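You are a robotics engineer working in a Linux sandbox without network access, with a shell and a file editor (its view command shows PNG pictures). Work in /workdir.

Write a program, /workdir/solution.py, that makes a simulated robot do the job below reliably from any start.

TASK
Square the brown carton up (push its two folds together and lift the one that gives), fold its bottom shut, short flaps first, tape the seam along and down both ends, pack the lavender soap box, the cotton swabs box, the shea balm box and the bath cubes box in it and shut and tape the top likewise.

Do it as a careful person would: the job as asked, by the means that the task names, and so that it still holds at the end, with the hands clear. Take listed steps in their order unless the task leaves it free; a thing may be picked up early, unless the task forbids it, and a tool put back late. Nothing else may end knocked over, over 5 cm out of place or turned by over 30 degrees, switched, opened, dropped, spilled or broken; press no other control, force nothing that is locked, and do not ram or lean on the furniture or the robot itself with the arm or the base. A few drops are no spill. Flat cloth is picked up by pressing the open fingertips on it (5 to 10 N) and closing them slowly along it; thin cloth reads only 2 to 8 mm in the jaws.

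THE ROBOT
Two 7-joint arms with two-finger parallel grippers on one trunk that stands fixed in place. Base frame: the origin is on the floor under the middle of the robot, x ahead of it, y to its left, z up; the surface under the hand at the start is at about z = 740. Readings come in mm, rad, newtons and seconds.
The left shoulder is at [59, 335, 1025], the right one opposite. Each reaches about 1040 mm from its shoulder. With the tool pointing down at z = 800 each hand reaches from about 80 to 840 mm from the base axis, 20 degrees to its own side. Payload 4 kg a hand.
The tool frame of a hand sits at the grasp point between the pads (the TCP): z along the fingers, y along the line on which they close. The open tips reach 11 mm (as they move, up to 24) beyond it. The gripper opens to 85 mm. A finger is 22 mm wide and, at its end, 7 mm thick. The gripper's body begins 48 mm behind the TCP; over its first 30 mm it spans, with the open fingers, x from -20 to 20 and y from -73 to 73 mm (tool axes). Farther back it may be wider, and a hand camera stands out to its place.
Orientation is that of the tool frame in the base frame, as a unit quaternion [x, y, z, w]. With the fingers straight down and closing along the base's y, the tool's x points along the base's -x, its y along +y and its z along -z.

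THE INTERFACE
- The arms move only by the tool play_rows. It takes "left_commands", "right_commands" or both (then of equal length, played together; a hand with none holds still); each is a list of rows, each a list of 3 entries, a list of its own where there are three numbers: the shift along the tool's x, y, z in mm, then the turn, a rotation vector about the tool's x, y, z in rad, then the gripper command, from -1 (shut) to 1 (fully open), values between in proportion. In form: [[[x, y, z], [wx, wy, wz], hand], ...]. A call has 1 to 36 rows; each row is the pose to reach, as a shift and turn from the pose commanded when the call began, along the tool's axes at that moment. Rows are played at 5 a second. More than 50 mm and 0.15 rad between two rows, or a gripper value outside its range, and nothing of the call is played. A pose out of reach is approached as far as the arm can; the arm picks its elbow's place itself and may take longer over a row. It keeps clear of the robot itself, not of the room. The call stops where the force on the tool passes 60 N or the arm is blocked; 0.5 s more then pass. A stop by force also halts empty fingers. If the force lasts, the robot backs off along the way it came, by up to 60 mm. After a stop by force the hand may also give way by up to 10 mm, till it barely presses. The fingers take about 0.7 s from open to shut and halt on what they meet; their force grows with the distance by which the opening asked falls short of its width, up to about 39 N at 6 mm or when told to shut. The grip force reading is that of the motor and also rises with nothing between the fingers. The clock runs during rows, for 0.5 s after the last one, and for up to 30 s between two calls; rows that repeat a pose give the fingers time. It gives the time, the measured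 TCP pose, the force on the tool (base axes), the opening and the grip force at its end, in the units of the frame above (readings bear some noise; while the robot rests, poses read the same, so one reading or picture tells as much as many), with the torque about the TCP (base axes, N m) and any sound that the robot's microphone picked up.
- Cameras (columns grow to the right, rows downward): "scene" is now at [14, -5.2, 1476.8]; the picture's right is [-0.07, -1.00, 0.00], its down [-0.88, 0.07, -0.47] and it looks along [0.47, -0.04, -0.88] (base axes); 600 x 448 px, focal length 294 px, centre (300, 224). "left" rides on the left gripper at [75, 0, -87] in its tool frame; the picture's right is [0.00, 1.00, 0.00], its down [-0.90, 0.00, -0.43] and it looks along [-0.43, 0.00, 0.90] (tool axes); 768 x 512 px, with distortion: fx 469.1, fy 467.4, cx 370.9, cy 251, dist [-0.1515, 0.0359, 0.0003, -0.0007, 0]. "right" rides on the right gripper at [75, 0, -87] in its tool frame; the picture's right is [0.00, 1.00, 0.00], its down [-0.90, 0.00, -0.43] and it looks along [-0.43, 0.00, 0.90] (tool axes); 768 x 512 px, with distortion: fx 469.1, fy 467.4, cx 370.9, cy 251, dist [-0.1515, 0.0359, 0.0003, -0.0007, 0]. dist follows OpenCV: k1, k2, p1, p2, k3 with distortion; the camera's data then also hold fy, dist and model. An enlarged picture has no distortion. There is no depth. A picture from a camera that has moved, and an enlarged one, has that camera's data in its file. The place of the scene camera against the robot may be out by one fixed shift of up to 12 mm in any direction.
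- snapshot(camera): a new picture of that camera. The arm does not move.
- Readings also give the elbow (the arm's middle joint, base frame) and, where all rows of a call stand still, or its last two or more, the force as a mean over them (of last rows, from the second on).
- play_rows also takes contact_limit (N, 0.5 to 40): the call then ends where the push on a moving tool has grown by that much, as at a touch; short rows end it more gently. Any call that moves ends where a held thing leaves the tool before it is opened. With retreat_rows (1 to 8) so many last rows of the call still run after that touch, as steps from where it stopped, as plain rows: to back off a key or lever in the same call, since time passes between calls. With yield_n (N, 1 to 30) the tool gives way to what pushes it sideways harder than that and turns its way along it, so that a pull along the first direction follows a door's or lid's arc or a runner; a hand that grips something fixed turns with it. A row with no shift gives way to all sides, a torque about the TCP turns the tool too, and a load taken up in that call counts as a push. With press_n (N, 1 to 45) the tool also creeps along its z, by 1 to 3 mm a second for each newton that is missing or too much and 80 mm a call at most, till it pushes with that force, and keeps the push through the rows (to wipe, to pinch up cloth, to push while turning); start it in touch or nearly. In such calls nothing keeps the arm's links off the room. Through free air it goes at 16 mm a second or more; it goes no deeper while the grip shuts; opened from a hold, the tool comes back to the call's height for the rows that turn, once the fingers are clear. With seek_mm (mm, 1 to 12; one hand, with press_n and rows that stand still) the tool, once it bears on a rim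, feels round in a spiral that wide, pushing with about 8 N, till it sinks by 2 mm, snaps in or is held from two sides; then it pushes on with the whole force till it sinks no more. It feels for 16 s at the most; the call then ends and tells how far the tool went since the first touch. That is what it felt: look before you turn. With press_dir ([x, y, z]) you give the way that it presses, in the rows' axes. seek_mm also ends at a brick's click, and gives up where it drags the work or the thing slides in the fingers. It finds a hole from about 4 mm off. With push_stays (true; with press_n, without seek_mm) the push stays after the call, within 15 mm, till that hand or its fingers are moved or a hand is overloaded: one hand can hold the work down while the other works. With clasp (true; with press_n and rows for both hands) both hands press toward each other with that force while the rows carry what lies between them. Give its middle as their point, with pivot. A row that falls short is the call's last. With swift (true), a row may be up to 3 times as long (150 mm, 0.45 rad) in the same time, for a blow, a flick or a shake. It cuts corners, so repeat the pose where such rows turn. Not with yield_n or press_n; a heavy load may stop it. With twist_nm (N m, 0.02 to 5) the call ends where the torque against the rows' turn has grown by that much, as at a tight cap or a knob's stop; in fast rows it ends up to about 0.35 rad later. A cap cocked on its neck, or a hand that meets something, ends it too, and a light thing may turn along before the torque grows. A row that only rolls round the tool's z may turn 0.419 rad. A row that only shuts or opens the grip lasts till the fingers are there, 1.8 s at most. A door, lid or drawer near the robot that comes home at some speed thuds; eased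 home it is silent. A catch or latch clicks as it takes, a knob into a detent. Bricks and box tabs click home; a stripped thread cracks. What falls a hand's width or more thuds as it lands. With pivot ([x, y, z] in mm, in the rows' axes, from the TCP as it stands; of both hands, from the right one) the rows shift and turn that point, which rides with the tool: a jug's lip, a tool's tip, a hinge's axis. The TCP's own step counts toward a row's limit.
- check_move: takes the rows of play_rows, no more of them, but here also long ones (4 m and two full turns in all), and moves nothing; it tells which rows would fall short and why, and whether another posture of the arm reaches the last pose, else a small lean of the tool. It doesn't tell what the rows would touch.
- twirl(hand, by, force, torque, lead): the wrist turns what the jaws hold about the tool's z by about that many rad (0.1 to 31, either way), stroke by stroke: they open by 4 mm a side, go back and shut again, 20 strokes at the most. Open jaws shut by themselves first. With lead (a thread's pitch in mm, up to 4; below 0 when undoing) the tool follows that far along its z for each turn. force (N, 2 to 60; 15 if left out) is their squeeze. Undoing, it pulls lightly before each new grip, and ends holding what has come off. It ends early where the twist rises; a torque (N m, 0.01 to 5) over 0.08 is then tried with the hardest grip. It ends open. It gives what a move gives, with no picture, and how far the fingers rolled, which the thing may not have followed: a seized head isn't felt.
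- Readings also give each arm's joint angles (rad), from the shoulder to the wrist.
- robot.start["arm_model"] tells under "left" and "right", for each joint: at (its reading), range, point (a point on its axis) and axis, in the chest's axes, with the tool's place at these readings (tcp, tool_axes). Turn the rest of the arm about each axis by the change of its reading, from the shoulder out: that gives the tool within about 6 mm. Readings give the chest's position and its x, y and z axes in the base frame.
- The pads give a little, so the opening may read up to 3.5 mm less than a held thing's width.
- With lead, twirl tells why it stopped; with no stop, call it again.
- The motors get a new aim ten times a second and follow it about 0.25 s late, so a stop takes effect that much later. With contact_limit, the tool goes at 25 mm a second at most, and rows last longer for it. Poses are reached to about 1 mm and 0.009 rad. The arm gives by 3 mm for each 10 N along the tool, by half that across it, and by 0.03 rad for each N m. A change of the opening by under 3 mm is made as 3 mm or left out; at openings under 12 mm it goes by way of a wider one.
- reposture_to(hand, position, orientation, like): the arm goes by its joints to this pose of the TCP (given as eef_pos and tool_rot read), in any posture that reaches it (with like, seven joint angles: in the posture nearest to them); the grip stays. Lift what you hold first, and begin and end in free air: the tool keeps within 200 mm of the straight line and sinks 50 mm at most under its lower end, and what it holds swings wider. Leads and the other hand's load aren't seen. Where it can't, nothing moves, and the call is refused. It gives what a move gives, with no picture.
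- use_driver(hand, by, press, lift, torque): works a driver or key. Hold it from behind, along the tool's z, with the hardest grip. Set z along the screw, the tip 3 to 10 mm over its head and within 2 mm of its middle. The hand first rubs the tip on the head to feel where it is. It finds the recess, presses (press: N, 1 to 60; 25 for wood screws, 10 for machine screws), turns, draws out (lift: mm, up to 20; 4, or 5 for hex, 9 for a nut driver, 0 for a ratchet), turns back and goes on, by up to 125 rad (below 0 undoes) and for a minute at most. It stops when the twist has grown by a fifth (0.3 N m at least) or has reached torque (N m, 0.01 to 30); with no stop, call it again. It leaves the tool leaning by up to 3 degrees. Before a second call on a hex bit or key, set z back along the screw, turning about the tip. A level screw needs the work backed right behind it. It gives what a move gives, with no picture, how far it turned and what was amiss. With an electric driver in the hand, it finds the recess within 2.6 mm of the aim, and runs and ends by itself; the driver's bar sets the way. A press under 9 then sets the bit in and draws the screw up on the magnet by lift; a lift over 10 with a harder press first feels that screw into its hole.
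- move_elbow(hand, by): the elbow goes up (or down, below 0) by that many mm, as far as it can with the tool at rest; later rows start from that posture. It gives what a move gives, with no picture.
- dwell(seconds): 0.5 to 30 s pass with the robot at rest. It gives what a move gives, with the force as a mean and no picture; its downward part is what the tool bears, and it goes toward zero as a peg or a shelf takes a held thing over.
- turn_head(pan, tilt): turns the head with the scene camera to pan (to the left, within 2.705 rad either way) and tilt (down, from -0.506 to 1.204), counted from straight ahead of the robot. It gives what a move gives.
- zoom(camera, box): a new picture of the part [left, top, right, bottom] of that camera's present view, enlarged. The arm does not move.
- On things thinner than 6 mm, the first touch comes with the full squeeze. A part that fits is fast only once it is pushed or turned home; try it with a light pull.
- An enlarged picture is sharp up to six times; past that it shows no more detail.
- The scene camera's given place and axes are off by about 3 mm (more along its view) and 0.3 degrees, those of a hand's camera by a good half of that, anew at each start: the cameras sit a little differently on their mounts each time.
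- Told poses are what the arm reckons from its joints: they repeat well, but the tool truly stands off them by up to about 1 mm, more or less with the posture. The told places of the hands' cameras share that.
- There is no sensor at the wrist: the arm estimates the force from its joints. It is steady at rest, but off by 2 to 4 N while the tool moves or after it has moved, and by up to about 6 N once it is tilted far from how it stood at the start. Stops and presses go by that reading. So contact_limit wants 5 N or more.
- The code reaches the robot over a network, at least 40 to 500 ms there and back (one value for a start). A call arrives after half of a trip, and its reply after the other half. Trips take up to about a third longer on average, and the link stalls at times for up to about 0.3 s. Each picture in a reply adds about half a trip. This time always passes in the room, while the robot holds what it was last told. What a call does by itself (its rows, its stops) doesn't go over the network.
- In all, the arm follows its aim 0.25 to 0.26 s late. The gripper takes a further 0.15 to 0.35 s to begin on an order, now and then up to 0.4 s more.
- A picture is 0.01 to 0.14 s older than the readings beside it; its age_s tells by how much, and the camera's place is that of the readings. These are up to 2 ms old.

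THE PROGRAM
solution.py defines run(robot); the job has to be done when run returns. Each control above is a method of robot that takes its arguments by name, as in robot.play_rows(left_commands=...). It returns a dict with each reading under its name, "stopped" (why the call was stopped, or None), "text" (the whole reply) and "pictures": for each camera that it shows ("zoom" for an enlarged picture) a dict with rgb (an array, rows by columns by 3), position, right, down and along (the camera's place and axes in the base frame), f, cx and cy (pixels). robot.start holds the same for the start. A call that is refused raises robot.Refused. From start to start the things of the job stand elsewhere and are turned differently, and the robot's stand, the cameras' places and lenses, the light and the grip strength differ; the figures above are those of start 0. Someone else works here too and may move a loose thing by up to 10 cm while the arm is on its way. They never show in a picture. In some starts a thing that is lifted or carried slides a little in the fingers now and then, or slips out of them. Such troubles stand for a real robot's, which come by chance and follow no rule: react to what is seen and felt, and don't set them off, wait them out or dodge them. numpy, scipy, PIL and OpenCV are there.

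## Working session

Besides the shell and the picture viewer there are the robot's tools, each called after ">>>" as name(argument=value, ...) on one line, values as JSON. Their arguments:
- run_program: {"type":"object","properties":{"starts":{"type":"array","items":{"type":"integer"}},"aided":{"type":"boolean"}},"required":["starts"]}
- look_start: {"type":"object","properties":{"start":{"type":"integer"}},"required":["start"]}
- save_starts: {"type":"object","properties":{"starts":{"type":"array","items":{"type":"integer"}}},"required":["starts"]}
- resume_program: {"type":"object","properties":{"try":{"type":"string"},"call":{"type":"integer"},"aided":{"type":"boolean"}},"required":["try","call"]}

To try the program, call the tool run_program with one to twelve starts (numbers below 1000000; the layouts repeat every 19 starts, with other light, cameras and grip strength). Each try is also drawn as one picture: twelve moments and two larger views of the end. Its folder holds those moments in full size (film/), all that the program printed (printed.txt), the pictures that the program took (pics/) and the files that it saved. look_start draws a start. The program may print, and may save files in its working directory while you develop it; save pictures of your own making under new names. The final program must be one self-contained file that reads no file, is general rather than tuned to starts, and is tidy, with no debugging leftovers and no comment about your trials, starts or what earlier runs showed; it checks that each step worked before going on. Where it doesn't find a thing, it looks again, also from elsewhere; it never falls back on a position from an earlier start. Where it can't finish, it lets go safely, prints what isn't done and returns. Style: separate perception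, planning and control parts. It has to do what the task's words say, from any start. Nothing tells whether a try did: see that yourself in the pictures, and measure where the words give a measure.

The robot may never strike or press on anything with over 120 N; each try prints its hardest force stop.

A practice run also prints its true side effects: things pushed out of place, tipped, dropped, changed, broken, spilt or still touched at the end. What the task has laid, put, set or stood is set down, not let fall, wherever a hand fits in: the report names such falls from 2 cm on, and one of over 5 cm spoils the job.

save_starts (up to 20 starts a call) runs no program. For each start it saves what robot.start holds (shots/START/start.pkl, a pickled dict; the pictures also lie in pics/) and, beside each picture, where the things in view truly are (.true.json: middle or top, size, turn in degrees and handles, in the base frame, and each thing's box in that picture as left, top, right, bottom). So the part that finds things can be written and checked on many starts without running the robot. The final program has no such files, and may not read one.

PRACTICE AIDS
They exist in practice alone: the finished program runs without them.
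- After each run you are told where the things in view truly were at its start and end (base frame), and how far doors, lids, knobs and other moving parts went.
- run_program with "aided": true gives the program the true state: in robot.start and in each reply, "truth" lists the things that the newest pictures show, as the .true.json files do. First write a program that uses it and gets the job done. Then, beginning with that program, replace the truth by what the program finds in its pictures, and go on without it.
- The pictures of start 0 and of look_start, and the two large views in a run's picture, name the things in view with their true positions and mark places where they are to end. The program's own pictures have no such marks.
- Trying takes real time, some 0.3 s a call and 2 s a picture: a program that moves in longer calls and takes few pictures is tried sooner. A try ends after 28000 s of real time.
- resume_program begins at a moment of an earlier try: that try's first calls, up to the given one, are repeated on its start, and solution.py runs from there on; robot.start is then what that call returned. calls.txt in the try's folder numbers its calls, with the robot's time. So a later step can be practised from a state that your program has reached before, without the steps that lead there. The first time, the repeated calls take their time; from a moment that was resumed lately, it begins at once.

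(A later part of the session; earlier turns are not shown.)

>>> run_program(starts=[101,104,105,106,108,109,110,111,112,113,116,117], aided=true)

```text
start 101: the program ran to its end; ended at 837 s after 350 calls; force stops 0; side effects: none; picture: runs/059_start101/film.png
truly, at the start (base frame, mm): brown carton middle [450.0, -159.0, 742.0], turned -106.0 degrees; lavender soap box middle [594.0, 150.0, 761.0], turned 85.0 degrees; brown carton inside top [408.0, -147.0, 818.0], turned -106.0 degrees; cotton swabs box middle [472.0, 250.0, 764.0], turned 85.0 degrees; shea balm box middle [601.0, 239.0, 764.0], turned 85.0 degrees; bath cubes box middle [464.0, 160.0, 762.0], turned 85.0 degrees; brown carton left top flap middle [542.0, -149.0, 748.0], turned to 0.0 degrees (shut 90.0, open 0.0); brown carton front top flap middle [536.0, -184.0, 742.0], turned to 0.0 degrees (shut 90.0, open 0.0); grey goods tray middle [533.0, 200.0, 746.0], turned 85.0 degrees; brown carton left wall middle [460.0, -125.0, 748.0], turned to 2.0 degrees (shut 90.0, open 0.0); brown carton back top flap middle [494.0, -328.0, 751.0], turned to 0.0 degrees (shut 90.0, open 0.0); brown carton back wall middle [408.0, -303.0, 751.0], turned to 178.0 degrees (shut 90.0, open 0.0); brown carton left bottom flap middle [379.0, -102.0, 748.0], turned to 0.0 degrees (shut 90.0, open 0.0); brown carton front bottom flap middle [365.0, -134.0, 742.0], turned to 0.0 degrees (shut 90.0, open 0.0); brown carton back bottom flap middle [323.0, -278.0, 751.0], turned to 0.0 degrees (shut 90.0, open 0.0); carton leaflet middle [776.0, -245.0, 873.0], turned -101.0 degrees
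truly, at the end (base frame, mm): brown carton middle [512.0, -167.0, 792.0], turned -140.0 degrees; red tape gun middle [462.0, -602.0, 769.0], turned 1.0 degrees; grey goods tray middle [533.0, 200.0, 746.0], turned 85.0 degrees; brown carton left top flap middle [518.0, -60.0, 839.0], turned to 89.7 degrees (shut 90.0, open 0.0); brown carton back top flap middle [437.0, -79.0, 843.0], turned to 90.0 degrees (shut 90.0, open 0.0); brown carton back wall middle [412.0, -50.0, 792.0], turned to 90.2 degrees (shut 90.0, open 0.0); brown carton left wall middle [547.0, -36.0, 792.0], turned to 89.8 degrees (shut 90.0, open 0.0); brown carton front top flap middle [487.0, -137.0, 843.0], turned to 90.0 degrees (shut 90.0, open 0.0); brown carton right top flap middle [406.0, -156.0, 839.0], turned to 89.7 degrees (shut 90.0, open 0.0); brown carton right wall middle [377.0, -181.0, 792.0], turned to 89.8 degrees (shut 90.0, open 0.0)
truly, parts that move: brown carton left top flap turns from 90 (shut) to 0 (open) degrees: 0 at the start, 0 to 90.4 on the way, 89.7 at the end; brown carton front top flap turns from 90 (shut) to 0 (open) degrees: 0 at the start, -0.1 to 90 on the way, 90 at the end; brown carton left wall turns from 90 (shut) to 0 (open) degrees: 2 at the start, 2 to 135 on the way, 89.8 at the end; brown carton back top flap turns from 90 (shut) to 0 (open) degrees: 0 at the start, 0 to 90 on the way, 90 at the end; brown carton back wall turns from 90 (shut) to 0 (open) degrees: 178 at the start, 45 to 178 on the way, 90.2 at the end; brown carton left bottom flap turns from 90 (shut) to 0 (open) degrees: 0 at the start, 0 to 91.5 on the way, 89.7 at the end; brown carton front bottom flap turns from 90 (shut) to 0 (open) degrees: 0 at the start, 0 to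 90.1 on the way, 90 at the end; brown carton back bottom flap turns from 90 (shut) to 0 (open) degrees: 0 at the start, -0.2 to 90.1 on the way, 90 at the end
s17=348 s18=350 1387s real

start 104: the program ran to its end; ended at 808 s after 345 calls; force stops 0; side effects: none; picture: runs/059_start104/film.png
truly, at the start (base frame, mm): brown carton middle [447.0, -163.0, 742.0], turned -75.0 degrees; lavender soap box middle [620.0, 101.0, 761.0], turned 104.0 degrees; brown carton inside top [404.0, -175.0, 818.0], turned -75.0 degrees; cotton swabs box middle [472.0, 157.0, 764.0], turned 104.0 degrees; shea balm box middle [598.0, 189.0, 764.0], turned 104.0 degrees; bath cubes box middle [494.0, 70.0, 762.0], turned 104.0 degrees; brown carton back wall middle [485.0, -308.0, 751.0], turned to 178.0 degrees (shut 90.0, open 0.0); brown carton back top flap middle [571.0, -285.0, 751.0], turned to 0.0 degrees (shut 90.0, open 0.0); brown carton back bottom flap middle [400.0, -331.0, 751.0], turned to 0.0 degrees (shut 90.0, open 0.0); grey goods tray middle [546.0, 129.0, 746.0], turned 104.0 degrees; carton leaflet middle [757.0, -253.0, 873.0], turned -95.0 degrees; brown carton front top flap middle [533.0, -140.0, 742.0], turned to 0.0 degrees (shut 90.0, open 0.0); brown carton front bottom flap middle [361.0, -186.0, 742.0], turned to 0.0 degrees (shut 90.0, open 0.0); brown carton left wall middle [438.0, -129.0, 748.0], turned to 2.0 degrees (shut 90.0, open 0.0); red tape gun middle [448.0, -559.0, 769.0], turned -10.0 degrees; brown carton left top flap middle [520.0, -107.0, 748.0], turned to 0.0 degrees (shut 90.0, open 0.0)
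truly, at the end (base frame, mm): brown carton middle [511.0, -209.0, 792.0], turned -140.0 degrees; red tape gun middle [448.0, -561.0, 769.0], turned -11.0 degrees; grey goods tray middle [546.0, 129.0, 746.0], turned 104.0 degrees; brown carton right top flap middle [405.0, -198.0, 839.0], turned to 89.7 degrees (shut 90.0, open 0.0); brown carton left top flap middle [518.0, -103.0, 839.0], turned to 89.7 degrees (shut 90.0, open 0.0); brown carton back top flap middle [436.0, -121.0, 843.0], turned to 90.0 degrees (shut 90.0, open 0.0); brown carton back wall middle [412.0, -92.0, 792.0], turned to 90.1 degrees (shut 90.0, open 0.0); brown carton right wall middle [376.0, -222.0, 792.0], turned to 89.9 degrees (shut 90.0, open 0.0); brown carton front top flap middle [486.0, -180.0, 843.0], turned to 90.0 degrees (shut 90.0, open 0.0); brown carton left wall middle [547.0, -78.0, 792.0], turned to 89.9 degrees (shut 90.0, open 0.0)
truly, parts that move: brown carton back wall turns from 90 (shut) to 0 (open) degrees: 178 at the start, 45 to 178 on the way, 90.1 at the end; brown carton back top flap turns from 90 (shut) to 0 (open) degrees: 0 at the start, 0 to 90 on the way, 90 at the end; brown carton back bottom flap turns from 90 (shut) to 0 (open) degrees: 0 at the start, -0.4 to 90.3 on the way, 90 at the end; brown carton front top flap turns from 90 (shut) to 0 (open) degrees: 0 at the start, -0.9 to 90 on the way, 90 at the end; brown carton front bottom flap turns from 90 (shut) to 0 (open) degrees: 0 at the start, 0 to 90.1 on the way, 90 at the end; brown carton left wall turns from 90 (shut) to 0 (open) degrees: 2 at the start, 2 to 135 on the way, 89.9 at the end; brown carton left top flap turns from 90 (shut) to 0 (open) degrees: 0 at the start,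 0 to 90.8 on the way, 89.7 at the end; brown carton left bottom flap turns from 90 (shut) to 0 (open) degrees: 0 at the start, 0 to 92.1 on the way, 89.7 at the end
7    > carton (440 -154 -75.0) tube 2 [0, 0, 0] err [-10.1  -4.8   0. ] [e0.33 c0.64 n135 s28 [ 439.8 -154.5  -75. ] 0.2s]
s17=343 s18=345 1362s real

start 105: the program ran to its end; ended at 954 s after 353 calls; force stops 0; side effects: none; picture: runs/059_start105/film.png
truly, at the start (base frame, mm): brown carton middle [403.0, -76.0, 742.0], turned -98.0 degrees; lavender soap box middle [506.0, 273.0, 761.0], turned 139.0 degrees; brown carton inside top [359.0, -70.0, 818.0], turned -98.0 degrees; cotton swabs box middle [353.0, 233.0, 764.0], turned 139.0 degrees; shea balm box middle [438.0, 331.0, 764.0], turned 139.0 degrees; bath cubes box middle [421.0, 174.0, 762.0], turned 139.0 degrees; brown carton back top flap middle [469.0, -238.0, 751.0], turned to 0.0 degrees (shut 90.0, open 0.0); carton leaflet middle [735.0, -124.0, 873.0], turned -94.0 degrees; brown carton front top flap middle [491.0, -89.0, 742.0], turned to 0.0 degrees (shut 90.0, open 0.0); brown carton left top flap middle [492.0, -54.0, 748.0], turned to 0.0 degrees (shut 90.0, open 0.0); brown carton back wall middle [381.0, -225.0, 751.0], turned to 178.0 degrees (shut 90.0, open 0.0); brown carton left wall middle [408.0, -42.0, 748.0], turned to 2.0 degrees (shut 90.0, open 0.0); grey goods tray middle [429.0, 253.0, 746.0], turned 139.0 degrees; brown carton back bottom flap middle [293.0, -212.0, 751.0], turned to 0.0 degrees (shut 90.0, open 0.0); brown carton front bottom flap middle [315.0, -64.0, 742.0], turned to 0.0 degrees (shut 90.0, open 0.0); brown carton left bottom flap middle [324.0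, -29.0, 748.0], turned to 0.0 degrees (shut 90.0, open 0.0)
truly, at the end (base frame, mm): brown carton middle [454.0, -132.0, 792.0], turned -125.0 degrees; red tape gun middle [379.0, -514.0, 769.0], turned -13.0 degrees; grey goods tray middle [429.0, 253.0, 746.0], turned 139.0 degrees; brown carton left top flap middle [434.0, -28.0, 839.0], turned to 89.7 degrees (shut 90.0, open 0.0); brown carton left wall middle [456.0, 3.0, 792.0], turned to 89.8 degrees (shut 90.0, open 0.0); brown carton back top flap middle [359.0, -66.0, 843.0], turned to 90.0 degrees (shut 90.0, open 0.0); brown carton back wall middle [328.0, -44.0, 792.0], turned to 90.2 degrees (shut 90.0, open 0.0); brown carton front top flap middle [423.0, -110.0, 843.0], turned to 89.9 degrees (shut 90.0, open 0.0); brown carton right top flap middle [349.0, -148.0, 839.0], turned to 89.7 degrees (shut 90.0, open 0.0); brown carton right wall middle [327.0, -180.0, 792.0], turned to 89.8 degrees (shut 90.0, open 0.0)
truly, parts that move: brown carton back top flap turns from 90 (shut) to 0 (open) degrees: 0 at the start, 0 to 90 on the way, 90 at the end; brown carton front top flap turns from 90 (shut) to 0 (open) degrees: 0 at the start, -0.1 to 90 on the way, 89.9 at the end; brown carton left top flap turns from 90 (shut) to 0 (open) degrees: 0 at the start, 0 to 90.8 on the way, 89.7 at the end; brown carton back wall turns from 90 (shut) to 0 (open) degrees: 178 at the start, 45 to 178 on the way, 90.2 at the end; brown carton left wall turns from 90 (shut) to 0 (open) degrees: 2 at the start, 2 to 135 on the way, 89.8 at the end; brown carton back bottom flap turns from 90 (shut) to 0 (open) degrees: 0 at the start, -0.1 to 90.2 on the way, 90 at the end; brown carton front bottom flap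 turns from 90 (shut) to 0 (open) degrees: 0 at the start, 0 to 90.3 on the way, 90 at the end; brown carton left bottom flap turns from 90 (shut) to 0 (open) degrees: 0 at the start, 0 to 91.8 on the way, 89.7 at the end
s17=351 s18=353 1547s real

start 106: the program ran to its end; ended at 879 s after 348 calls; force stops 0; side effects: none; picture: runs/059_start106/film.png
truly, at the start (base frame, mm): brown carton middle [441.0, -196.0, 742.0], turned -82.0 degrees; lavender soap box middle [655.0, 55.0, 761.0], turned 96.0 degrees; brown carton inside top [397.0, -202.0, 818.0], turned -82.0 degrees; cotton swabs box middle [516.0, 131.0, 764.0], turned 96.0 degrees; shea balm box middle [646.0, 145.0, 764.0], turned 96.0 degrees; bath cubes box middle [526.0, 41.0, 762.0], turned 96.0 degrees; brown carton back wall middle [462.0, -344.0, 751.0], turned to 178.0 degrees (shut 90.0, open 0.0); brown carton back bottom flap middle [374.0, -357.0, 751.0], turned to 0.0 degrees (shut 90.0, open 0.0); brown carton back top flap middle [550.0, -332.0, 751.0], turned to 0.0 degrees (shut 90.0, open 0.0); carton leaflet middle [705.0, -322.0, 873.0], turned -91.0 degrees; brown carton left wall middle [437.0, -161.0, 748.0], turned to 2.0 degrees (shut 90.0, open 0.0); brown carton front bottom flap middle [353.0, -208.0, 742.0], turned to 0.0 degrees (shut 90.0, open 0.0); brown carton front top flap middle [529.0, -184.0, 742.0], turned to 0.0 degrees (shut 90.0, open 0.0); grey goods tray middle [586.0, 93.0, 746.0], turned 96.0 degrees; brown carton left bottom flap middle [353.0, -173.0, 748.0], turned to 0.0 degrees (shut 90.0, open 0.0); brown carton left top flap middle [521.0, -149.0, 748.0], turned to 0.0 degrees (shut 90.0, open 0.0)
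truly, at the end (base frame, mm): brown carton middle [486.0, -244.0, 792.0], turned -135.0 degrees; red tape gun middle [418.0, -707.0, 769.0], turned -1.0 degrees; brown carton right top flap middle [380.0, -242.0, 839.0], turned to 89.7 degrees (shut 90.0, open 0.0); grey goods tray middle [586.0, 93.0, 746.0], turned 96.0 degrees; brown carton right wall middle [353.0, -269.0, 792.0], turned to 90.0 degrees (shut 90.0, open 0.0); brown carton front top flap middle [459.0, -217.0, 843.0], turned to 90.0 degrees (shut 90.0, open 0.0); carton leaflet middle [705.0, -322.0, 873.0], turned -91.0 degrees; brown carton left top flap middle [483.0, -137.0, 839.0], turned to 89.7 degrees (shut 90.0, open 0.0); brown carton back top flap middle [404.0, -162.0, 843.0], turned to 90.0 degrees (shut 90.0, open 0.0); brown carton left wall middle [510.0, -110.0, 792.0], turned to 90.0 degrees (shut 90.0, open 0.0); brown carton back wall middle [377.0, -136.0, 792.0], turned to 90.0 degrees (shut 90.0, open 0.0)
truly, parts that move: brown carton back wall turns from 90 (shut) to 0 (open) degrees: 178 at the start, 45 to 178 on the way, 90 at the end; brown carton back bottom flap turns from 90 (shut) to 0 (open) degrees: 0 at the start, -0.1 to 90.3 on the way, 90 at the end; brown carton back top flap turns from 90 (shut) to 0 (open) degrees: 0 at the start, 0 to 90 on the way, 90 at the end; brown carton left wall turns from 90 (shut) to 0 (open) degrees: 2 at the start, 2 to 135 on the way, 90 at the end; brown carton front bottom flap turns from 90 (shut) to 0 (open) degrees: 0 at the start, 0 to 90.1 on the way, 90 at the end; brown carton front top flap turns from 90 (shut) to 0 (open) degrees: 0 at the start, -0.6 to 90 on the way, 90 at the end; brown carton left bottom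 flap turns from 90 (shut) to 0 (open) degrees: 0 at the start, 0 to 92.3 on the way, 89.7 at the end; brown carton left top flap turns from 90 (shut) to 0 (open) degrees: 0 at the start, 0 to 90.2 on the way, 89.7 at the end
s17=346 s18=348 1441s real

start 108: the program ran to its end; ended at 856 s after 349 calls; force stops 0; side effects: none; picture: runs/059_start108/film.png
truly, at the start (base frame, mm): brown carton middle [441.0, -168.0, 742.0], turned -72.0 degrees; lavender soap box middle [566.0, 48.0, 761.0], turned 68.0 degrees; brown carton inside top [399.0, -182.0, 818.0], turned -72.0 degrees; cotton swabs box middle [478.0, 179.0, 764.0], turned 68.0 degrees; shea balm box middle [599.0, 132.0, 764.0], turned 68.0 degrees; bath cubes box middle [445.0, 96.0, 762.0], turned 68.0 degrees; grey goods tray middle [522.0, 114.0, 746.0], turned 68.0 degrees; brown carton back wall middle [487.0, -311.0, 751.0], turned to 178.0 degrees (shut 90.0, open 0.0); brown carton back bottom flap middle [403.0, -338.0, 751.0], turned to 0.0 degrees (shut 90.0, open 0.0); brown carton back top flap middle [572.0, -283.0, 751.0], turned to 0.0 degrees (shut 90.0, open 0.0); brown carton front bottom flap middle [357.0, -195.0, 742.0], turned to 0.0 degrees (shut 90.0, open 0.0); brown carton left wall middle [430.0, -135.0, 748.0], turned to 2.0 degrees (shut 90.0, open 0.0); brown carton left bottom flap middle [349.0, -161.0, 748.0], turned to 0.0 degrees (shut 90.0, open 0.0); brown carton front top flap middle [526.0, -141.0, 742.0], turned to 0.0 degrees (shut 90.0, open 0.0); brown carton left top flap middle [511.0, -108.0, 748.0], turned to 0.0 degrees (shut 90.0, open 0.0); red tape gun middle [473.0, -555.0, 769.0], turned -1.0 degrees
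truly, at the end (base frame, mm): brown carton middle [510.0, -217.0, 792.0], turned -139.0 degrees; red tape gun middle [472.0, -557.0, 769.0], turned -2.0 degrees; grey goods tray middle [522.0, 114.0, 746.0], turned 68.0 degrees; brown carton right top flap middle [404.0, -207.0, 839.0], turned to 89.7 degrees (shut 90.0, open 0.0); brown carton right wall middle [375.0, -232.0, 792.0], turned to 89.7 degrees (shut 90.0, open 0.0); brown carton left top flap middle [516.0, -111.0, 839.0], turned to 89.7 degrees (shut 90.0, open 0.0); brown carton front top flap middle [485.0, -188.0, 843.0], turned to 90.0 degrees (shut 90.0, open 0.0); brown carton back top flap middle [435.0, -130.0, 843.0], turned to 90.0 degrees (shut 90.0, open 0.0); brown carton back wall middle [410.0, -101.0, 792.0], turned to 90.3 degrees (shut 90.0, open 0.0); brown carton left wall middle [545.0, -86.0, 792.0], turned to 89.7 degrees (shut 90.0, open 0.0)
truly, parts that move: brown carton back wall turns from 90 (shut) to 0 (open) degrees: 178 at the start, 45 to 178 on the way, 90.3 at the end; brown carton back bottom flap turns from 90 (shut) to 0 (open) degrees: 0 at the start, -0.4 to 90.1 on the way, 90 at the end; brown carton back top flap turns from 90 (shut) to 0 (open) degrees: 0 at the start, 0 to 90 on the way, 90 at the end; brown carton front bottom flap turns from 90 (shut) to 0 (open) degrees: 0 at the start, 0 to 90.1 on the way, 90 at the end; brown carton left wall turns from 90 (shut) to 0 (open) degrees: 2 at the start, 2 to 135 on the way, 89.7 at the end; brown carton left bottom flap turns from 90 (shut) to 0 (open) degrees: 0 at the start, 0 to 92 on the way, 89.7 at the end; brown carton front top flap turns from 90 (shut) to 0 (open) degrees: 0 at the start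, -0.7 to 90 on the way, 90 at the end; brown carton left top flap turns from 90 (shut) to 0 (open) degrees: 0 at the start, 0 to 90.5 on the way, 89.7 at the end
s17=347 s18=349 1391s real

start 109: the program ran to its end; ended at 1197 s after 495 calls; force stops 0; side effects: none; picture: runs/059_start109/film.png
truly, at the start (base frame, mm): brown carton middle [440.0, -129.0, 742.0], turned -61.0 degrees; lavender soap box middle [665.0, 184.0, 761.0], turned 82.0 degrees; brown carton inside top [401.0, -150.0, 818.0], turned -61.0 degrees; cotton swabs box middle [549.0, 292.0, 764.0], turned 82.0 degrees; shea balm box middle [678.0, 273.0, 764.0], turned 82.0 degrees; bath cubes box middle [536.0, 203.0, 762.0], turned 82.0 degrees; grey goods tray middle [607.0, 238.0, 746.0], turned 82.0 degrees; brown carton back wall middle [512.0, -261.0, 751.0], turned to 178.0 degrees (shut 90.0, open 0.0); brown carton back top flap middle [590.0, -218.0, 751.0], turned to 0.0 degrees (shut 90.0, open 0.0); brown carton back bottom flap middle [434.0, -303.0, 751.0], turned to 0.0 degrees (shut 90.0, open 0.0); brown carton front top flap middle [518.0, -86.0, 742.0], turned to 0.0 degrees (shut 90.0, open 0.0); brown carton left wall middle [423.0, -98.0, 748.0], turned to 2.0 degrees (shut 90.0, open 0.0); brown carton left top flap middle [498.0, -57.0, 748.0], turned to 0.0 degrees (shut 90.0, open 0.0); brown carton front bottom flap middle [362.0, -171.0, 742.0], turned to 0.0 degrees (shut 90.0, open 0.0); brown carton left bottom flap middle [349.0, -139.0, 748.0], turned to 0.0 degrees (shut 90.0, open 0.0); carton leaflet middle [835.0, -142.0, 873.0], turned -101.0 degrees
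truly, at the end (base frame, mm): brown carton middle [511.0, -168.0, 792.0], turned -140.0 degrees; red tape gun middle [518.0, -495.0, 769.0], turned 11.0 degrees; grey goods tray middle [607.0, 238.0, 746.0], turned 82.0 degrees; brown carton left top flap middle [518.0, -62.0, 839.0], turned to 89.8 degrees (shut 90.0, open 0.0); brown carton back top flap middle [437.0, -80.0, 843.0], turned to 90.1 degrees (shut 90.0, open 0.0); brown carton back wall middle [412.0, -51.0, 792.0], turned to 90.0 degrees (shut 90.0, open 0.0); brown carton left wall middle [547.0, -37.0, 792.0], turned to 90.0 degrees (shut 90.0, open 0.0); brown carton front top flap middle [487.0, -139.0, 843.0], turned to 90.1 degrees (shut 90.0, open 0.0); brown carton right top flap middle [406.0, -157.0, 839.0], turned to 89.8 degrees (shut 90.0, open 0.0); brown carton right wall middle [376.0, -181.0, 792.0], turned to 90.0 degrees (shut 90.0, open 0.0)
truly, parts that move: brown carton back wall turns from 90 (shut) to 0 (open) degrees: 178 at the start, 45 to 178 on the way, 90 at the end; brown carton back top flap turns from 90 (shut) to 0 (open) degrees: 0 at the start, -0.1 to 90.2 on the way, 90.1 at the end; brown carton back bottom flap turns from 90 (shut) to 0 (open) degrees: 0 at the start, -0.1 to 90.3 on the way, 90 at the end; brown carton front top flap turns from 90 (shut) to 0 (open) degrees: 0 at the start, -0.7 to 90.2 on the way, 90.1 at the end; brown carton left wall turns from 90 (shut) to 0 (open) degrees: 2 at the start, 2 to 135 on the way, 90 at the end; brown carton left top flap turns from 90 (shut) to 0 (open) degrees: 0 at the start, 0 to 90.4 on the way, 89.8 at the end; brown carton front bottom flap turns from 90 (shut) to 0 (open) degrees: 0 at the start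, 0 to 90.3 on the way, 90 at the end; brown carton left bottom flap turns from 90 (shut) to 0 (open) degrees: 0 at the start, 0 to 91.9 on the way, 89.7 at the end
TROUBLE call 93 the right hand has lost its hold ['lift:1635', 'move:1607', '_check_loads:1492']
TROUBLE call 152 there is too little tape on the seam on the right ['tape:2118', 'check_tape:2108']
TROUBLE call 313 the shea balm box is not in the carton ['pack:2196']
TROUBLE call 433 there is too little tape on the seam on the right ['tape:2118', 'check_tape:2108']
s17=493 s18=495 1934s real

start 110: the program ran to its end; ended at 125 s after 52 calls; force stops 0; side effects: none; picture: runs/059_start110/film.png
truly, at the start (base frame, mm): brown carton middle [479.0, -196.0, 742.0], turned -69.0 degrees; lavender soap box middle [633.0, 250.0, 761.0], turned -164.0 degrees; brown carton inside top [437.0, -212.0, 818.0], turned -69.0 degrees; cotton swabs box middle [582.0, 101.0, 764.0], turned -164.0 degrees; shea balm box middle [546.0, 226.0, 764.0], turned -164.0 degrees; bath cubes box middle [668.0, 125.0, 762.0], turned -164.0 degrees; grey goods tray middle [607.0, 176.0, 746.0], turned -164.0 degrees; brown carton back wall middle [533.0, -336.0, 751.0], turned to 178.0 degrees (shut 90.0, open 0.0); brown carton back bottom flap middle [450.0, -368.0, 751.0], turned to 0.0 degrees (shut 90.0, open 0.0); brown carton front bottom flap middle [396.0, -228.0, 742.0], turned to 0.0 degrees (shut 90.0, open 0.0); brown carton left wall middle [466.0, -164.0, 748.0], turned to 2.0 degrees (shut 90.0, open 0.0); brown carton left bottom flap middle [387.0, -194.0, 748.0], turned to 0.0 degrees (shut 90.0, open 0.0); brown carton back top flap middle [616.0, -304.0, 751.0], turned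 to 0.0 degrees (shut 90.0, open 0.0); brown carton front top flap middle [561.0, -164.0, 742.0], turned to 0.0 degrees (shut 90.0, open 0.0); brown carton left top flap middle [545.0, -133.0, 748.0], turned to 0.0 degrees (shut 90.0, open 0.0); red tape gun middle [504.0, -544.0, 769.0], turned -19.0 degrees
truly, at the end (base frame, mm): brown carton middle [479.0, -196.0, 742.0], turned -69.0 degrees; lavender soap box middle [633.0, 250.0, 761.0], turned -164.0 degrees; brown carton inside top [437.0, -212.0, 818.0], turned -69.0 degrees; cotton swabs box middle [582.0, 101.0, 764.0], turned -164.0 degrees; shea balm box middle [546.0, 226.0, 764.0], turned -164.0 degrees; bath cubes box middle [668.0, 125.0, 762.0], turned -164.0 degrees; red tape gun middle [504.0, -544.0, 769.0], turned -19.0 degrees; brown carton right bottom flap middle [466.0, -400.0, 744.0], turned to -0.0 degrees (shut 90.0, open 0.0); brown carton back bottom flap middle [450.0, -368.0, 751.0], turned to 0.0 degrees (shut 90.0, open 0.0); grey goods tray middle [607.0, 176.0, 746.0], turned -164.0 degrees; brown carton right wall middle [546.0, -369.0, 744.0], turned to 2.0 degrees (shut 90.0, open 0.0); brown carton back wall middle [533.0, -336.0, 751.0], turned to 178.0 degrees (shut 90.0, open 0.0); brown carton back top flap middle [616.0, -304.0, 751.0], turned to 0.0 degrees (shut 90.0, open 0.0); brown carton front bottom flap middle [396.0, -228.0, 742.0], turned to 0.0 degrees (shut 90.0, open 0.0); brown carton left bottom flap middle [387.0, -194.0, 748.0], turned to 0.0 degrees (shut 90.0, open 0.0)
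truly, parts that move: brown carton back wall turns from 90 (shut) to 0 (open) degrees: 178 at the start, 178 to 178 on the way, 178 at the end; brown carton back bottom flap turns from 90 (shut) to 0 (open) degrees: 0 at the start, 0 to 0 on the way, 0 at the end; brown carton front bottom flap turns from 90 (shut) to 0 (open) degrees: 0 at the start, 0 to 0 on the way, 0 at the end; brown carton left wall turns from 90 (shut) to 0 (open) degrees: 2 at the start, 2 to 2 on the way, 2 at the end; brown carton left bottom flap turns from 90 (shut) to 0 (open) degrees: 0 at the start, 0 to 0 on the way, 0 at the end; brown carton back top flap turns from 90 (shut) to 0 (open) degrees: 0 at the start, 0 to 0 on the way, 0 at the end; brown carton front top flap turns from 90 (shut) to 0 (open) degrees: 0 at the start, 0 to 0 on the way, 0 at the end; brown carton left top flap turns from 90 (shut) to 0 (open) degrees: 0 at the start, 0 to 0 on the way, 0 at the end
10    > carton (174 -386 -90.9) tube 2 [0, 0, 0] err [  68.5 -352.5  -21.9] [e0.24 c0.92 n81 s18 [ 174.5 -386.2  -90.9] 0.2s] [e0.24 c0.90 n81 s17 [ 174.7 -386.6  -90.8] 0.3s] [e0.15 c0.84 n74 s19 [ -39.
TROUBLE call 14 left hand out of reach, approached as far as the arm can: row 1 (row 1: joint 4 at its end (1 is at the shoulder); short by 8.0 mm and 0.0 rad) ['slide_flat:1777', 'swing:1673', 'move:1617']
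23    > carton (174 -394 -91.1) tube 2 [0, 0, 0] err [  75.5 -355.4  -22.1] [e0.21 c0.92 n85 s16 [ 175.2 -378.2  -91. ] 0.7s] [e0.21 c0.90 n84 s15 [ 175.2 -378.7  -90.9] 1.6s] [e0.28 c0.87 n79 s19 [ 174.
TROUBLE call 26 left hand out of reach, approached as far as the arm can: row 1 (row 1: joint 4 at its end (1 is at the shoulder); short by 18.0 mm and 0.035 rad) ['slide_flat:1777', 'swing:1673', 'move:1617']
34    > carton (174 -393 -91.0) tube 2 [0, 0, 0] err [  75.  -355.5  -22. ] [e0.25 c0.92 n79 s19 [ 174.2 -393.6  -91. ] 0.7s] [e0.27 c0.89 n79 s19 [ 174.  -393.4  -91. ] 1.3s] [e0.13 c0.87 n72 s17 [ -40.
TROUBLE call 37 left hand out of reach, approached as far as the arm can: row 1 (row 1: joint 4 at its end (1 is at the shoulder); short by 17.0 mm and 0.035 rad) ['slide_flat:1777', 'swing:1673', 'move:1617']
45    > carton (175 -386 -91.1) tube 2 [0, 0, 0] err [  68.6 -352.   -22.1] [e0.22 c0.92 n82 s16 [ 174.8 -386.1  -91. ] 0.7s] [e0.24 c0.91 n82 s17 [ 174.9 -386.2  -91.1] 1.4s] [e0.20 c0.90 n85 s15 [  39.
TROUBLE call 48 left hand out of reach, approached as far as the arm can: row 1 (row 1: joint 4 at its end (1 is at the shoulder); short by 9.0 mm and 0.017 rad) ['slide_flat:1777', 'swing:1673', 'move:1617']
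FAILED Trouble left hand out of reach, approached as far as the arm can: row 1 (row 1: joint 4 at its end (1 is at the shoulder); short by 9.0 mm and 0.017 rad) ['do:1727', 'do:1723', 'square_up:1836', 'slide_flat:1777', 'swing:1673', 'move:1617']
s1=10 213s real

start 111: the program ran to its end; ended at 834 s after 350 calls; force stops 0; side effects: none; picture: runs/059_start111/film.png
truly, at the start (base frame, mm): brown carton middle [404.0, -85.0, 742.0], turned -92.0 degrees; lavender soap box middle [358.0, 231.0, 761.0], turned -79.0 degrees; brown carton inside top [359.0, -83.0, 818.0], turned -92.0 degrees; cotton swabs box middle [504.0, 169.0, 764.0], turned -79.0 degrees; shea balm box middle [376.0, 143.0, 764.0], turned -79.0 degrees; bath cubes box middle [486.0, 257.0, 762.0], turned -79.0 degrees; brown carton front top flap middle [493.0, -88.0, 742.0], turned to 0.0 degrees (shut 90.0, open 0.0); brown carton left top flap middle [490.0, -52.0, 748.0], turned to 0.0 degrees (shut 90.0, open 0.0); brown carton back top flap middle [488.0, -237.0, 751.0], turned to 0.0 degrees (shut 90.0, open 0.0); brown carton left wall middle [405.0, -50.0, 748.0], turned to 2.0 degrees (shut 90.0, open 0.0); brown carton back wall middle [399.0, -234.0, 751.0], turned to 178.0 degrees (shut 90.0, open 0.0); carton leaflet middle [789.0, -207.0, 873.0], turned -106.0 degrees; grey goods tray middle [431.0, 200.0, 746.0], turned -79.0 degrees; brown carton front bottom flap middle [315.0, -82.0, 742.0], turned to 0.0 degrees (shut 90.0, open 0.0); brown carton left bottom flap middle [320.0, -47.0, 748.0], turned to 0.0 degrees (shut 90.0, open 0.0); brown carton back bottom flap middle [310.0, -232.0, 751.0], turned to 0.0 degrees (shut 90.0,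 open 0.0)
truly, at the end (base frame, mm): brown carton middle [521.0, -159.0, 792.0], turned -140.0 degrees; red tape gun middle [441.0, -464.0, 769.0], turned 16.0 degrees; grey goods tray middle [431.0, 200.0, 746.0], turned -79.0 degrees; brown carton back top flap middle [446.0, -71.0, 843.0], turned to 89.8 degrees (shut 90.0, open 0.0); brown carton left top flap middle [527.0, -53.0, 839.0], turned to 89.7 degrees (shut 90.0, open 0.0); brown carton back wall middle [421.0, -42.0, 792.0], turned to 90.1 degrees (shut 90.0, open 0.0); brown carton left wall middle [556.0, -28.0, 792.0], turned to 89.9 degrees (shut 90.0, open 0.0); brown carton front top flap middle [496.0, -130.0, 843.0], turned to 90.0 degrees (shut 90.0, open 0.0); brown carton right top flap middle [415.0, -148.0, 839.0], turned to 89.7 degrees (shut 90.0, open 0.0); brown carton right wall middle [385.0, -173.0, 792.0], turned to 89.9 degrees (shut 90.0, open 0.0)
truly, parts that move: brown carton front top flap turns from 90 (shut) to 0 (open) degrees: 0 at the start, -0.2 to 90 on the way, 90 at the end; brown carton left top flap turns from 90 (shut) to 0 (open) degrees: 0 at the start, 0 to 90 on the way, 89.7 at the end; brown carton back top flap turns from 90 (shut) to 0 (open) degrees: 0 at the start, -0.4 to 89.8 on the way, 89.8 at the end; brown carton left wall turns from 90 (shut) to 0 (open) degrees: 2 at the start, 2 to 135 on the way, 89.9 at the end; brown carton back wall turns from 90 (shut) to 0 (open) degrees: 178 at the start, 45 to 178 on the way, 90.1 at the end; brown carton front bottom flap turns from 90 (shut) to 0 (open) degrees: 0 at the start, 0 to 90.2 on the way, 90 at the end; brown carton left bottom flap turns from 90 (shut) to 0 (open) degrees: 0 at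 the start, 0 to 92.2 on the way, 89.7 at the end; brown carton back bottom flap turns from 90 (shut) to 0 (open) degrees: 0 at the start, 0 to 90.2 on the way, 90 at the end
s17=348 s18=350 1387s real

start 112: the program ran to its end; ended at 816 s after 350 calls; force stops 0; side effects: none; picture: runs/059_start112/film.png
truly, at the start (base frame, mm): brown carton middle [482.0, -231.0, 742.0], turned -73.0 degrees; lavender soap box middle [557.0, 128.0, 761.0], turned 149.0 degrees; brown carton inside top [439.0, -245.0, 818.0], turned -73.0 degrees; cotton swabs box middle [414.0, 62.0, 764.0], turned 149.0 degrees; shea balm box middle [480.0, 173.0, 764.0], turned 149.0 degrees; bath cubes box middle [491.0, 16.0, 762.0], turned 149.0 degrees; brown carton back bottom flap middle [442.0, -401.0, 751.0], turned to 0.0 degrees (shut 90.0, open 0.0); brown carton back wall middle [527.0, -374.0, 751.0], turned to 178.0 degrees (shut 90.0, open 0.0); brown carton back top flap middle [611.0, -348.0, 751.0], turned to 0.0 degrees (shut 90.0, open 0.0); grey goods tray middle [486.0, 95.0, 746.0], turned 149.0 degrees; brown carton front bottom flap middle [397.0, -258.0, 742.0], turned to 0.0 degrees (shut 90.0, open 0.0); brown carton left bottom flap middle [390.0, -223.0, 748.0], turned to 0.0 degrees (shut 90.0, open 0.0); brown carton left wall middle [471.0, -198.0, 748.0], turned to 2.0 degrees (shut 90.0, open 0.0); brown carton front top flap middle [566.0, -205.0, 742.0], turned to 0.0 degrees (shut 90.0, open 0.0); brown carton left top flap middle [552.0, -172.0, 748.0], turned to 0.0 degrees (shut 90.0, open 0.0); red tape gun middle [485.0, -652.0, 769.0], turned -15.0 degrees
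truly, at the end (base frame, mm): brown carton middle [468.0, -249.0, 792.0], turned -130.0 degrees; red tape gun middle [486.0, -650.0, 769.0], turned -15.0 degrees; grey goods tray middle [486.0, 95.0, 746.0], turned 149.0 degrees; brown carton right top flap middle [362.0, -257.0, 839.0], turned to 89.7 degrees (shut 90.0, open 0.0); brown carton right wall middle [338.0, -286.0, 792.0], turned to 90.1 degrees (shut 90.0, open 0.0); brown carton front top flap middle [439.0, -225.0, 843.0], turned to 89.9 degrees (shut 90.0, open 0.0); brown carton back top flap middle [380.0, -175.0, 843.0], turned to 90.0 degrees (shut 90.0, open 0.0); brown carton left top flap middle [457.0, -143.0, 839.0], turned to 89.7 degrees (shut 90.0, open 0.0); brown carton left wall middle [481.0, -114.0, 792.0], turned to 90.1 degrees (shut 90.0, open 0.0); brown carton back wall middle [351.0, -151.0, 792.0], turned to 89.9 degrees (shut 90.0, open 0.0)
truly, parts that move: brown carton back bottom flap turns from 90 (shut) to 0 (open) degrees: 0 at the start, 0 to 90.1 on the way, 90 at the end; brown carton back wall turns from 90 (shut) to 0 (open) degrees: 178 at the start, 45 to 178 on the way, 89.9 at the end; brown carton back top flap turns from 90 (shut) to 0 (open) degrees: 0 at the start, -0.1 to 90 on the way, 90 at the end; brown carton front bottom flap turns from 90 (shut) to 0 (open) degrees: 0 at the start, 0 to 90.3 on the way, 90 at the end; brown carton left bottom flap turns from 90 (shut) to 0 (open) degrees: 0 at the start, 0 to 91.9 on the way, 89.7 at the end; brown carton left wall turns from 90 (shut) to 0 (open) degrees: 2 at the start, 2 to 135 on the way, 90.1 at the end; brown carton front top flap turns from 90 (shut) to 0 (open) degrees: 0 at the start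, 0 to 89.9 on the way, 89.9 at the end; brown carton left top flap turns from 90 (shut) to 0 (open) degrees: 0 at the start, 0 to 90.2 on the way, 89.7 at the end
s17=348 s18=350 1411s real

start 113: the program ran to its end; ended at 929 s after 346 calls; force stops 0; side effects: none; picture: runs/059_start113/film.png
truly, at the start (base frame, mm): brown carton middle [476.0, -121.0, 742.0], turned -84.0 degrees; lavender soap box middle [624.0, 176.0, 761.0], turned 95.0 degrees; brown carton inside top [432.0, -126.0, 818.0], turned -84.0 degrees; cotton swabs box middle [486.0, 254.0, 764.0], turned 95.0 degrees; shea balm box middle [616.0, 266.0, 764.0], turned 95.0 degrees; bath cubes box middle [494.0, 164.0, 762.0], turned 95.0 degrees; brown carton back wall middle [493.0, -270.0, 751.0], turned to 178.0 degrees (shut 90.0, open 0.0); brown carton back top flap middle [582.0, -260.0, 751.0], turned to 0.0 degrees (shut 90.0, open 0.0); brown carton left wall middle [472.0, -86.0, 748.0], turned to 2.0 degrees (shut 90.0, open 0.0); brown carton front top flap middle [565.0, -111.0, 742.0], turned to 0.0 degrees (shut 90.0, open 0.0); brown carton left top flap middle [557.0, -76.0, 748.0], turned to 0.0 degrees (shut 90.0, open 0.0); brown carton back bottom flap middle [405.0, -280.0, 751.0], turned to 0.0 degrees (shut 90.0, open 0.0); brown carton front bottom flap middle [388.0, -131.0, 742.0], turned to 0.0 degrees (shut 90.0, open 0.0); brown carton left bottom flap middle [388.0, -96.0, 748.0], turned to 0.0 degrees (shut 90.0, open 0.0); carton leaflet middle [769.0, -221.0, 873.0], turned -86.0 degrees; grey goods tray middle [555.0, 215.0, 746.0], turned 95.0 degrees
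truly, at the end (base frame, mm): brown carton middle [512.0, -158.0, 792.0], turned -140.0 degrees; red tape gun middle [449.0, -445.0, 769.0], turned -7.0 degrees; grey goods tray middle [555.0, 215.0, 746.0], turned 95.0 degrees; brown carton left top flap middle [519.0, -52.0, 839.0], turned to 89.8 degrees (shut 90.0, open 0.0); brown carton back top flap middle [438.0, -69.0, 843.0], turned to 90.1 degrees (shut 90.0, open 0.0); brown carton back wall middle [413.0, -40.0, 792.0], turned to 90.1 degrees (shut 90.0, open 0.0); brown carton left wall middle [548.0, -27.0, 792.0], turned to 89.9 degrees (shut 90.0, open 0.0); brown carton front top flap middle [487.0, -129.0, 843.0], turned to 90.1 degrees (shut 90.0, open 0.0); brown carton right top flap middle [406.0, -146.0, 839.0], turned to 89.8 degrees (shut 90.0, open 0.0); brown carton right wall middle [377.0, -171.0, 792.0], turned to 89.9 degrees (shut 90.0, open 0.0)
truly, parts that move: brown carton back wall turns from 90 (shut) to 0 (open) degrees: 178 at the start, 45 to 178 on the way, 90.1 at the end; brown carton back top flap turns from 90 (shut) to 0 (open) degrees: 0 at the start, -0.2 to 90.1 on the way, 90.1 at the end; brown carton left wall turns from 90 (shut) to 0 (open) degrees: 2 at the start, 2 to 135 on the way, 89.9 at the end; brown carton front top flap turns from 90 (shut) to 0 (open) degrees: 0 at the start, -1.5 to 90.1 on the way, 90.1 at the end; brown carton left top flap turns from 90 (shut) to 0 (open) degrees: 0 at the start, 0 to 90.6 on the way, 89.8 at the end; brown carton back bottom flap turns from 90 (shut) to 0 (open) degrees: 0 at the start, -0.4 to 90.3 on the way, 90 at the end; brown carton front bottom flap turns from 90 (shut) to 0 (open) degrees: 0 at the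 start, 0 to 90.3 on the way, 90 at the end; brown carton left bottom flap turns from 90 (shut) to 0 (open) degrees: 0 at the start, 0 to 92.1 on the way, 89.7 at the end
7    > carton (468 -123 -83.8) tube 2 [0, 0, 0] err [ 1.2 -7.7  0.2] [e0.33 c0.53 n135 s20 [ 468.5 -123.   -83.8] 0.2s]
s17=344 s18=346 1480s real

start 116: the program ran to its end; ended at 865 s after 352 calls; force stops 0; side effects: none; picture: runs/059_start116/film.png
truly, at the start (base frame, mm): brown carton middle [411.0, -220.0, 742.0], turned -121.0 degrees; lavender soap box middle [515.0, 146.0, 761.0], turned 74.0 degrees; brown carton inside top [373.0, -197.0, 818.0], turned -121.0 degrees; cotton swabs box middle [415.0, 268.0, 764.0], turned 74.0 degrees; shea balm box middle [540.0, 232.0, 764.0], turned 74.0 degrees; bath cubes box middle [390.0, 181.0, 762.0], turned 74.0 degrees; brown carton left top flap middle [502.0, -232.0, 748.0], turned to 0.0 degrees (shut 90.0, open 0.0); brown carton front top flap middle [488.0, -265.0, 742.0], turned to 0.0 degrees (shut 90.0, open 0.0); brown carton left wall middle [429.0, -189.0, 748.0], turned to 2.0 degrees (shut 90.0, open 0.0); grey goods tray middle [465.0, 207.0, 746.0], turned 74.0 degrees; carton leaflet middle [737.0, -225.0, 873.0], turned -103.0 degrees; brown carton left bottom flap middle [356.0, -146.0, 748.0], turned to 0.0 degrees (shut 90.0, open 0.0); brown carton back top flap middle [411.0, -394.0, 751.0], turned to 0.0 degrees (shut 90.0, open 0.0); brown carton front bottom flap middle [335.0, -174.0, 742.0], turned to 0.0 degrees (shut 90.0, open 0.0); brown carton back wall middle [335.0, -349.0, 751.0], turned to 178.0 degrees (shut 90.0, open 0.0); brown carton back bottom flap middle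 [258.0, -304.0, 751.0], turned to 0.0 degrees (shut 90.0, open 0.0)
truly, at the end (base frame, mm): brown carton middle [510.0, -169.0, 792.0], turned -140.0 degrees; red tape gun middle [395.0, -568.0, 769.0], turned -20.0 degrees; grey goods tray middle [465.0, 207.0, 746.0], turned 74.0 degrees; brown carton left top flap middle [517.0, -63.0, 839.0], turned to 89.7 degrees (shut 90.0, open 0.0); brown carton back top flap middle [436.0, -81.0, 843.0], turned to 90.0 degrees (shut 90.0, open 0.0); brown carton back wall middle [411.0, -52.0, 792.0], turned to 90.1 degrees (shut 90.0, open 0.0); brown carton left wall middle [546.0, -38.0, 792.0], turned to 89.9 degrees (shut 90.0, open 0.0); brown carton front top flap middle [486.0, -140.0, 843.0], turned to 90.0 degrees (shut 90.0, open 0.0); brown carton right top flap middle [404.0, -158.0, 839.0], turned to 89.7 degrees (shut 90.0, open 0.0); brown carton right wall middle [375.0, -182.0, 792.0], turned to 89.9 degrees (shut 90.0, open 0.0)
truly, parts that move: brown carton left top flap turns from 90 (shut) to 0 (open) degrees: 0 at the start, 0 to 89.9 on the way, 89.7 at the end; brown carton front top flap turns from 90 (shut) to 0 (open) degrees: 0 at the start, -0.1 to 90 on the way, 90 at the end; brown carton left wall turns from 90 (shut) to 0 (open) degrees: 2 at the start, 2 to 135 on the way, 89.9 at the end; brown carton left bottom flap turns from 90 (shut) to 0 (open) degrees: 0 at the start, 0 to 91.8 on the way, 89.7 at the end; brown carton back top flap turns from 90 (shut) to 0 (open) degrees: 0 at the start, 0 to 90 on the way, 90 at the end; brown carton front bottom flap turns from 90 (shut) to 0 (open) degrees: 0 at the start, 0 to 90.3 on the way, 90 at the end; brown carton back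 wall turns from 90 (shut) to 0 (open) degrees: 178 at the start, 45 to 178 on the way, 90.1 at the end; brown carton back bottom flap turns from 90 (shut) to 0 (open) degrees: 0 at the start, -0.1 to 90.3 on the way, 90 at the end
s17=350 s18=352 1399s real

start 117: the program ran to its end; ended at 893 s after 368 calls; force stops 1, the hardest at 80 N; side effects: none; picture: runs/059_start117/film.png
truly, at the start (base frame, mm): lavender soap box middle [481.0, 181.0, 761.0], turned 29.0 degrees; brown carton inside top [395.0, -125.0, 818.0], turned -90.0 degrees; cotton swabs box middle [495.0, 339.0, 764.0], turned 29.0 degrees; shea balm box middle [559.0, 226.0, 764.0], turned 29.0 degrees; bath cubes box middle [417.0, 295.0, 762.0], turned 29.0 degrees; grey goods tray middle [488.0, 260.0, 746.0], turned 29.0 degrees; brown carton left top flap middle [525.0, -90.0, 748.0], turned to 0.0 degrees (shut 90.0, open 0.0); brown carton front top flap middle [529.0, -125.0, 742.0], turned to 0.0 degrees (shut 90.0, open 0.0); brown carton left wall middle [440.0, -90.0, 748.0], turned to 2.0 degrees (shut 90.0, open 0.0); brown carton back top flap middle [529.0, -275.0, 751.0], turned to 0.0 degrees (shut 90.0, open 0.0); brown carton back wall middle [440.0, -275.0, 751.0], turned to 178.0 degrees (shut 90.0, open 0.0); carton leaflet middle [770.0, -180.0, 873.0], turned -90.0 degrees; brown carton left bottom flap middle [355.0, -90.0, 748.0], turned to 0.0 degrees (shut 90.0, open 0.0); brown carton front bottom flap middle [351.0, -125.0, 742.0], turned to 0.0 degrees (shut 90.0, open 0.0); brown carton back bottom flap middle [351.0, -275.0, 751.0], turned to 0.0 degrees (shut 90.0, open 0.0); red tape gun middle [460.0, -519.0, 769.0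], turned 0.0 degrees
truly, at the end (base frame, mm): brown carton middle [546.0, -173.0, 792.0], turned -138.0 degrees; lavender soap box middle [527.0, -79.0, 764.0], turned -47.0 degrees; brown carton inside top [494.0, -117.0, 748.0], turned -138.0 degrees; cotton swabs box middle [453.0, -150.0, 767.0], turned 132.0 degrees; shea balm box middle [527.0, -79.0, 801.0], turned -47.0 degrees; bath cubes box middle [454.0, -153.0, 805.0], turned -48.0 degrees; red tape gun middle [458.0, -521.0, 769.0], turned 0.0 degrees; grey goods tray middle [488.0, 260.0, 746.0], turned 29.0 degrees; brown carton back top flap middle [444.0, -62.0, 881.0], turned to 4.1 degrees (shut 90.0, open 0.0); brown carton left top flap middle [576.0, -42.0, 877.0], turned to 1.4 degrees (shut 90.0, open 0.0); brown carton right top flap middle [412.0, -192.0, 877.0], turned to 1.3 degrees (shut 90.0, open 0.0); brown carton back wall middle [442.0, -60.0, 792.0], turned to 90.2 degrees (shut 90.0, open 0.0); brown carton left wall middle [577.0, -41.0, 792.0], turned to 89.8 degrees (shut 90.0, open 0.0); brown carton front top flap middle [546.0, -173.0, 881.0], turned to -0.2 degrees (shut 90.0, open 0.0); brown carton right wall middle [411.0, -192.0, 792.0], turned to 89.8 degrees (shut 90.0, open 0.0); brown carton left bottom flap middle [548.0, -67.0, 745.0], turned to 89.7 degrees (shut 90.0, open 0.0)
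truly, parts that move: brown carton left top flap turns from 90 (shut) to 0 (open) degrees: 0 at the start, 0 to 2.4 on the way, 1.4 at the end; brown carton front top flap turns from 90 (shut) to 0 (open) degrees: 0 at the start, -0.7 to 2.6 on the way, -0.2 at the end; brown carton left wall turns from 90 (shut) to 0 (open) degrees: 2 at the start, 2 to 135 on the way, 89.8 at the end; brown carton back top flap turns from 90 (shut) to 0 (open) degrees: 0 at the start, -15.1 to 15 on the way, 4.1 at the end; brown carton back wall turns from 90 (shut) to 0 (open) degrees: 178 at the start, 45 to 178 on the way, 90.2 at the end; brown carton left bottom flap turns from 90 (shut) to 0 (open) degrees: 0 at the start, 0 to 92.2 on the way, 89.7 at the end; brown carton front bottom flap turns from 90 (shut) to 0 (open) degrees: 0 at the start, 0 to 90.3 on the way, 90 at the end; brown carton back bottom flap turns from 90 (shut) to 0 (open) degrees: 0 at the start, 0 to 90.3 on the way, 90 at the end
TROUBLE call 263 the left hand has lost its hold ['swing:1673', 'move:1607', '_check_loads:1492']
TROUBLE call 274 stopped in row 8 (left hand): the force on the tool passed its limit at 80 N (the readings are from after the stop); the commanded pose is now the mea ['take_box:2127', 'swing:1673', 'move:1617']
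TROUBLE call 294 the carton was moved ['pack:2192', 'put_in:2169', 'confirm:1761']
TROUBLE call 330 stopped in row 19 (right hand): the arm was blocked; the commanded pose is now the measured one ['fold_shut:1957', 'fold_short_flaps:1937', 'move:1617']
TROUBLE call 342 stopped in row 18 (right hand): the arm was blocked; the commanded pose is now the measured one ['fold_shut:1957', 'fold_short_flaps:1937', 'move:1617']
TROUBLE call 354 stopped in row 18 (right hand): the arm was blocked; the commanded pose is now the measured one ['fold_shut:1957', 'fold_short_flaps:1937', 'move:1617']
TROUBLE call 364 stopped in row 18 (right hand): the arm was blocked; the commanded pose is now the measured one ['fold_shut:1957', 'fold_short_flaps:1937', 'move:1617']
FAILED Trouble stopped in row 18 (right hand): the arm was blocked; the commanded pose is now the measured one ['run:2504', 'do:1727', 'do:1723', 'fold_shut:1957', 'fold_short_flaps:1937', 'move:1617']
s14=249 s15=325 1391s real
```

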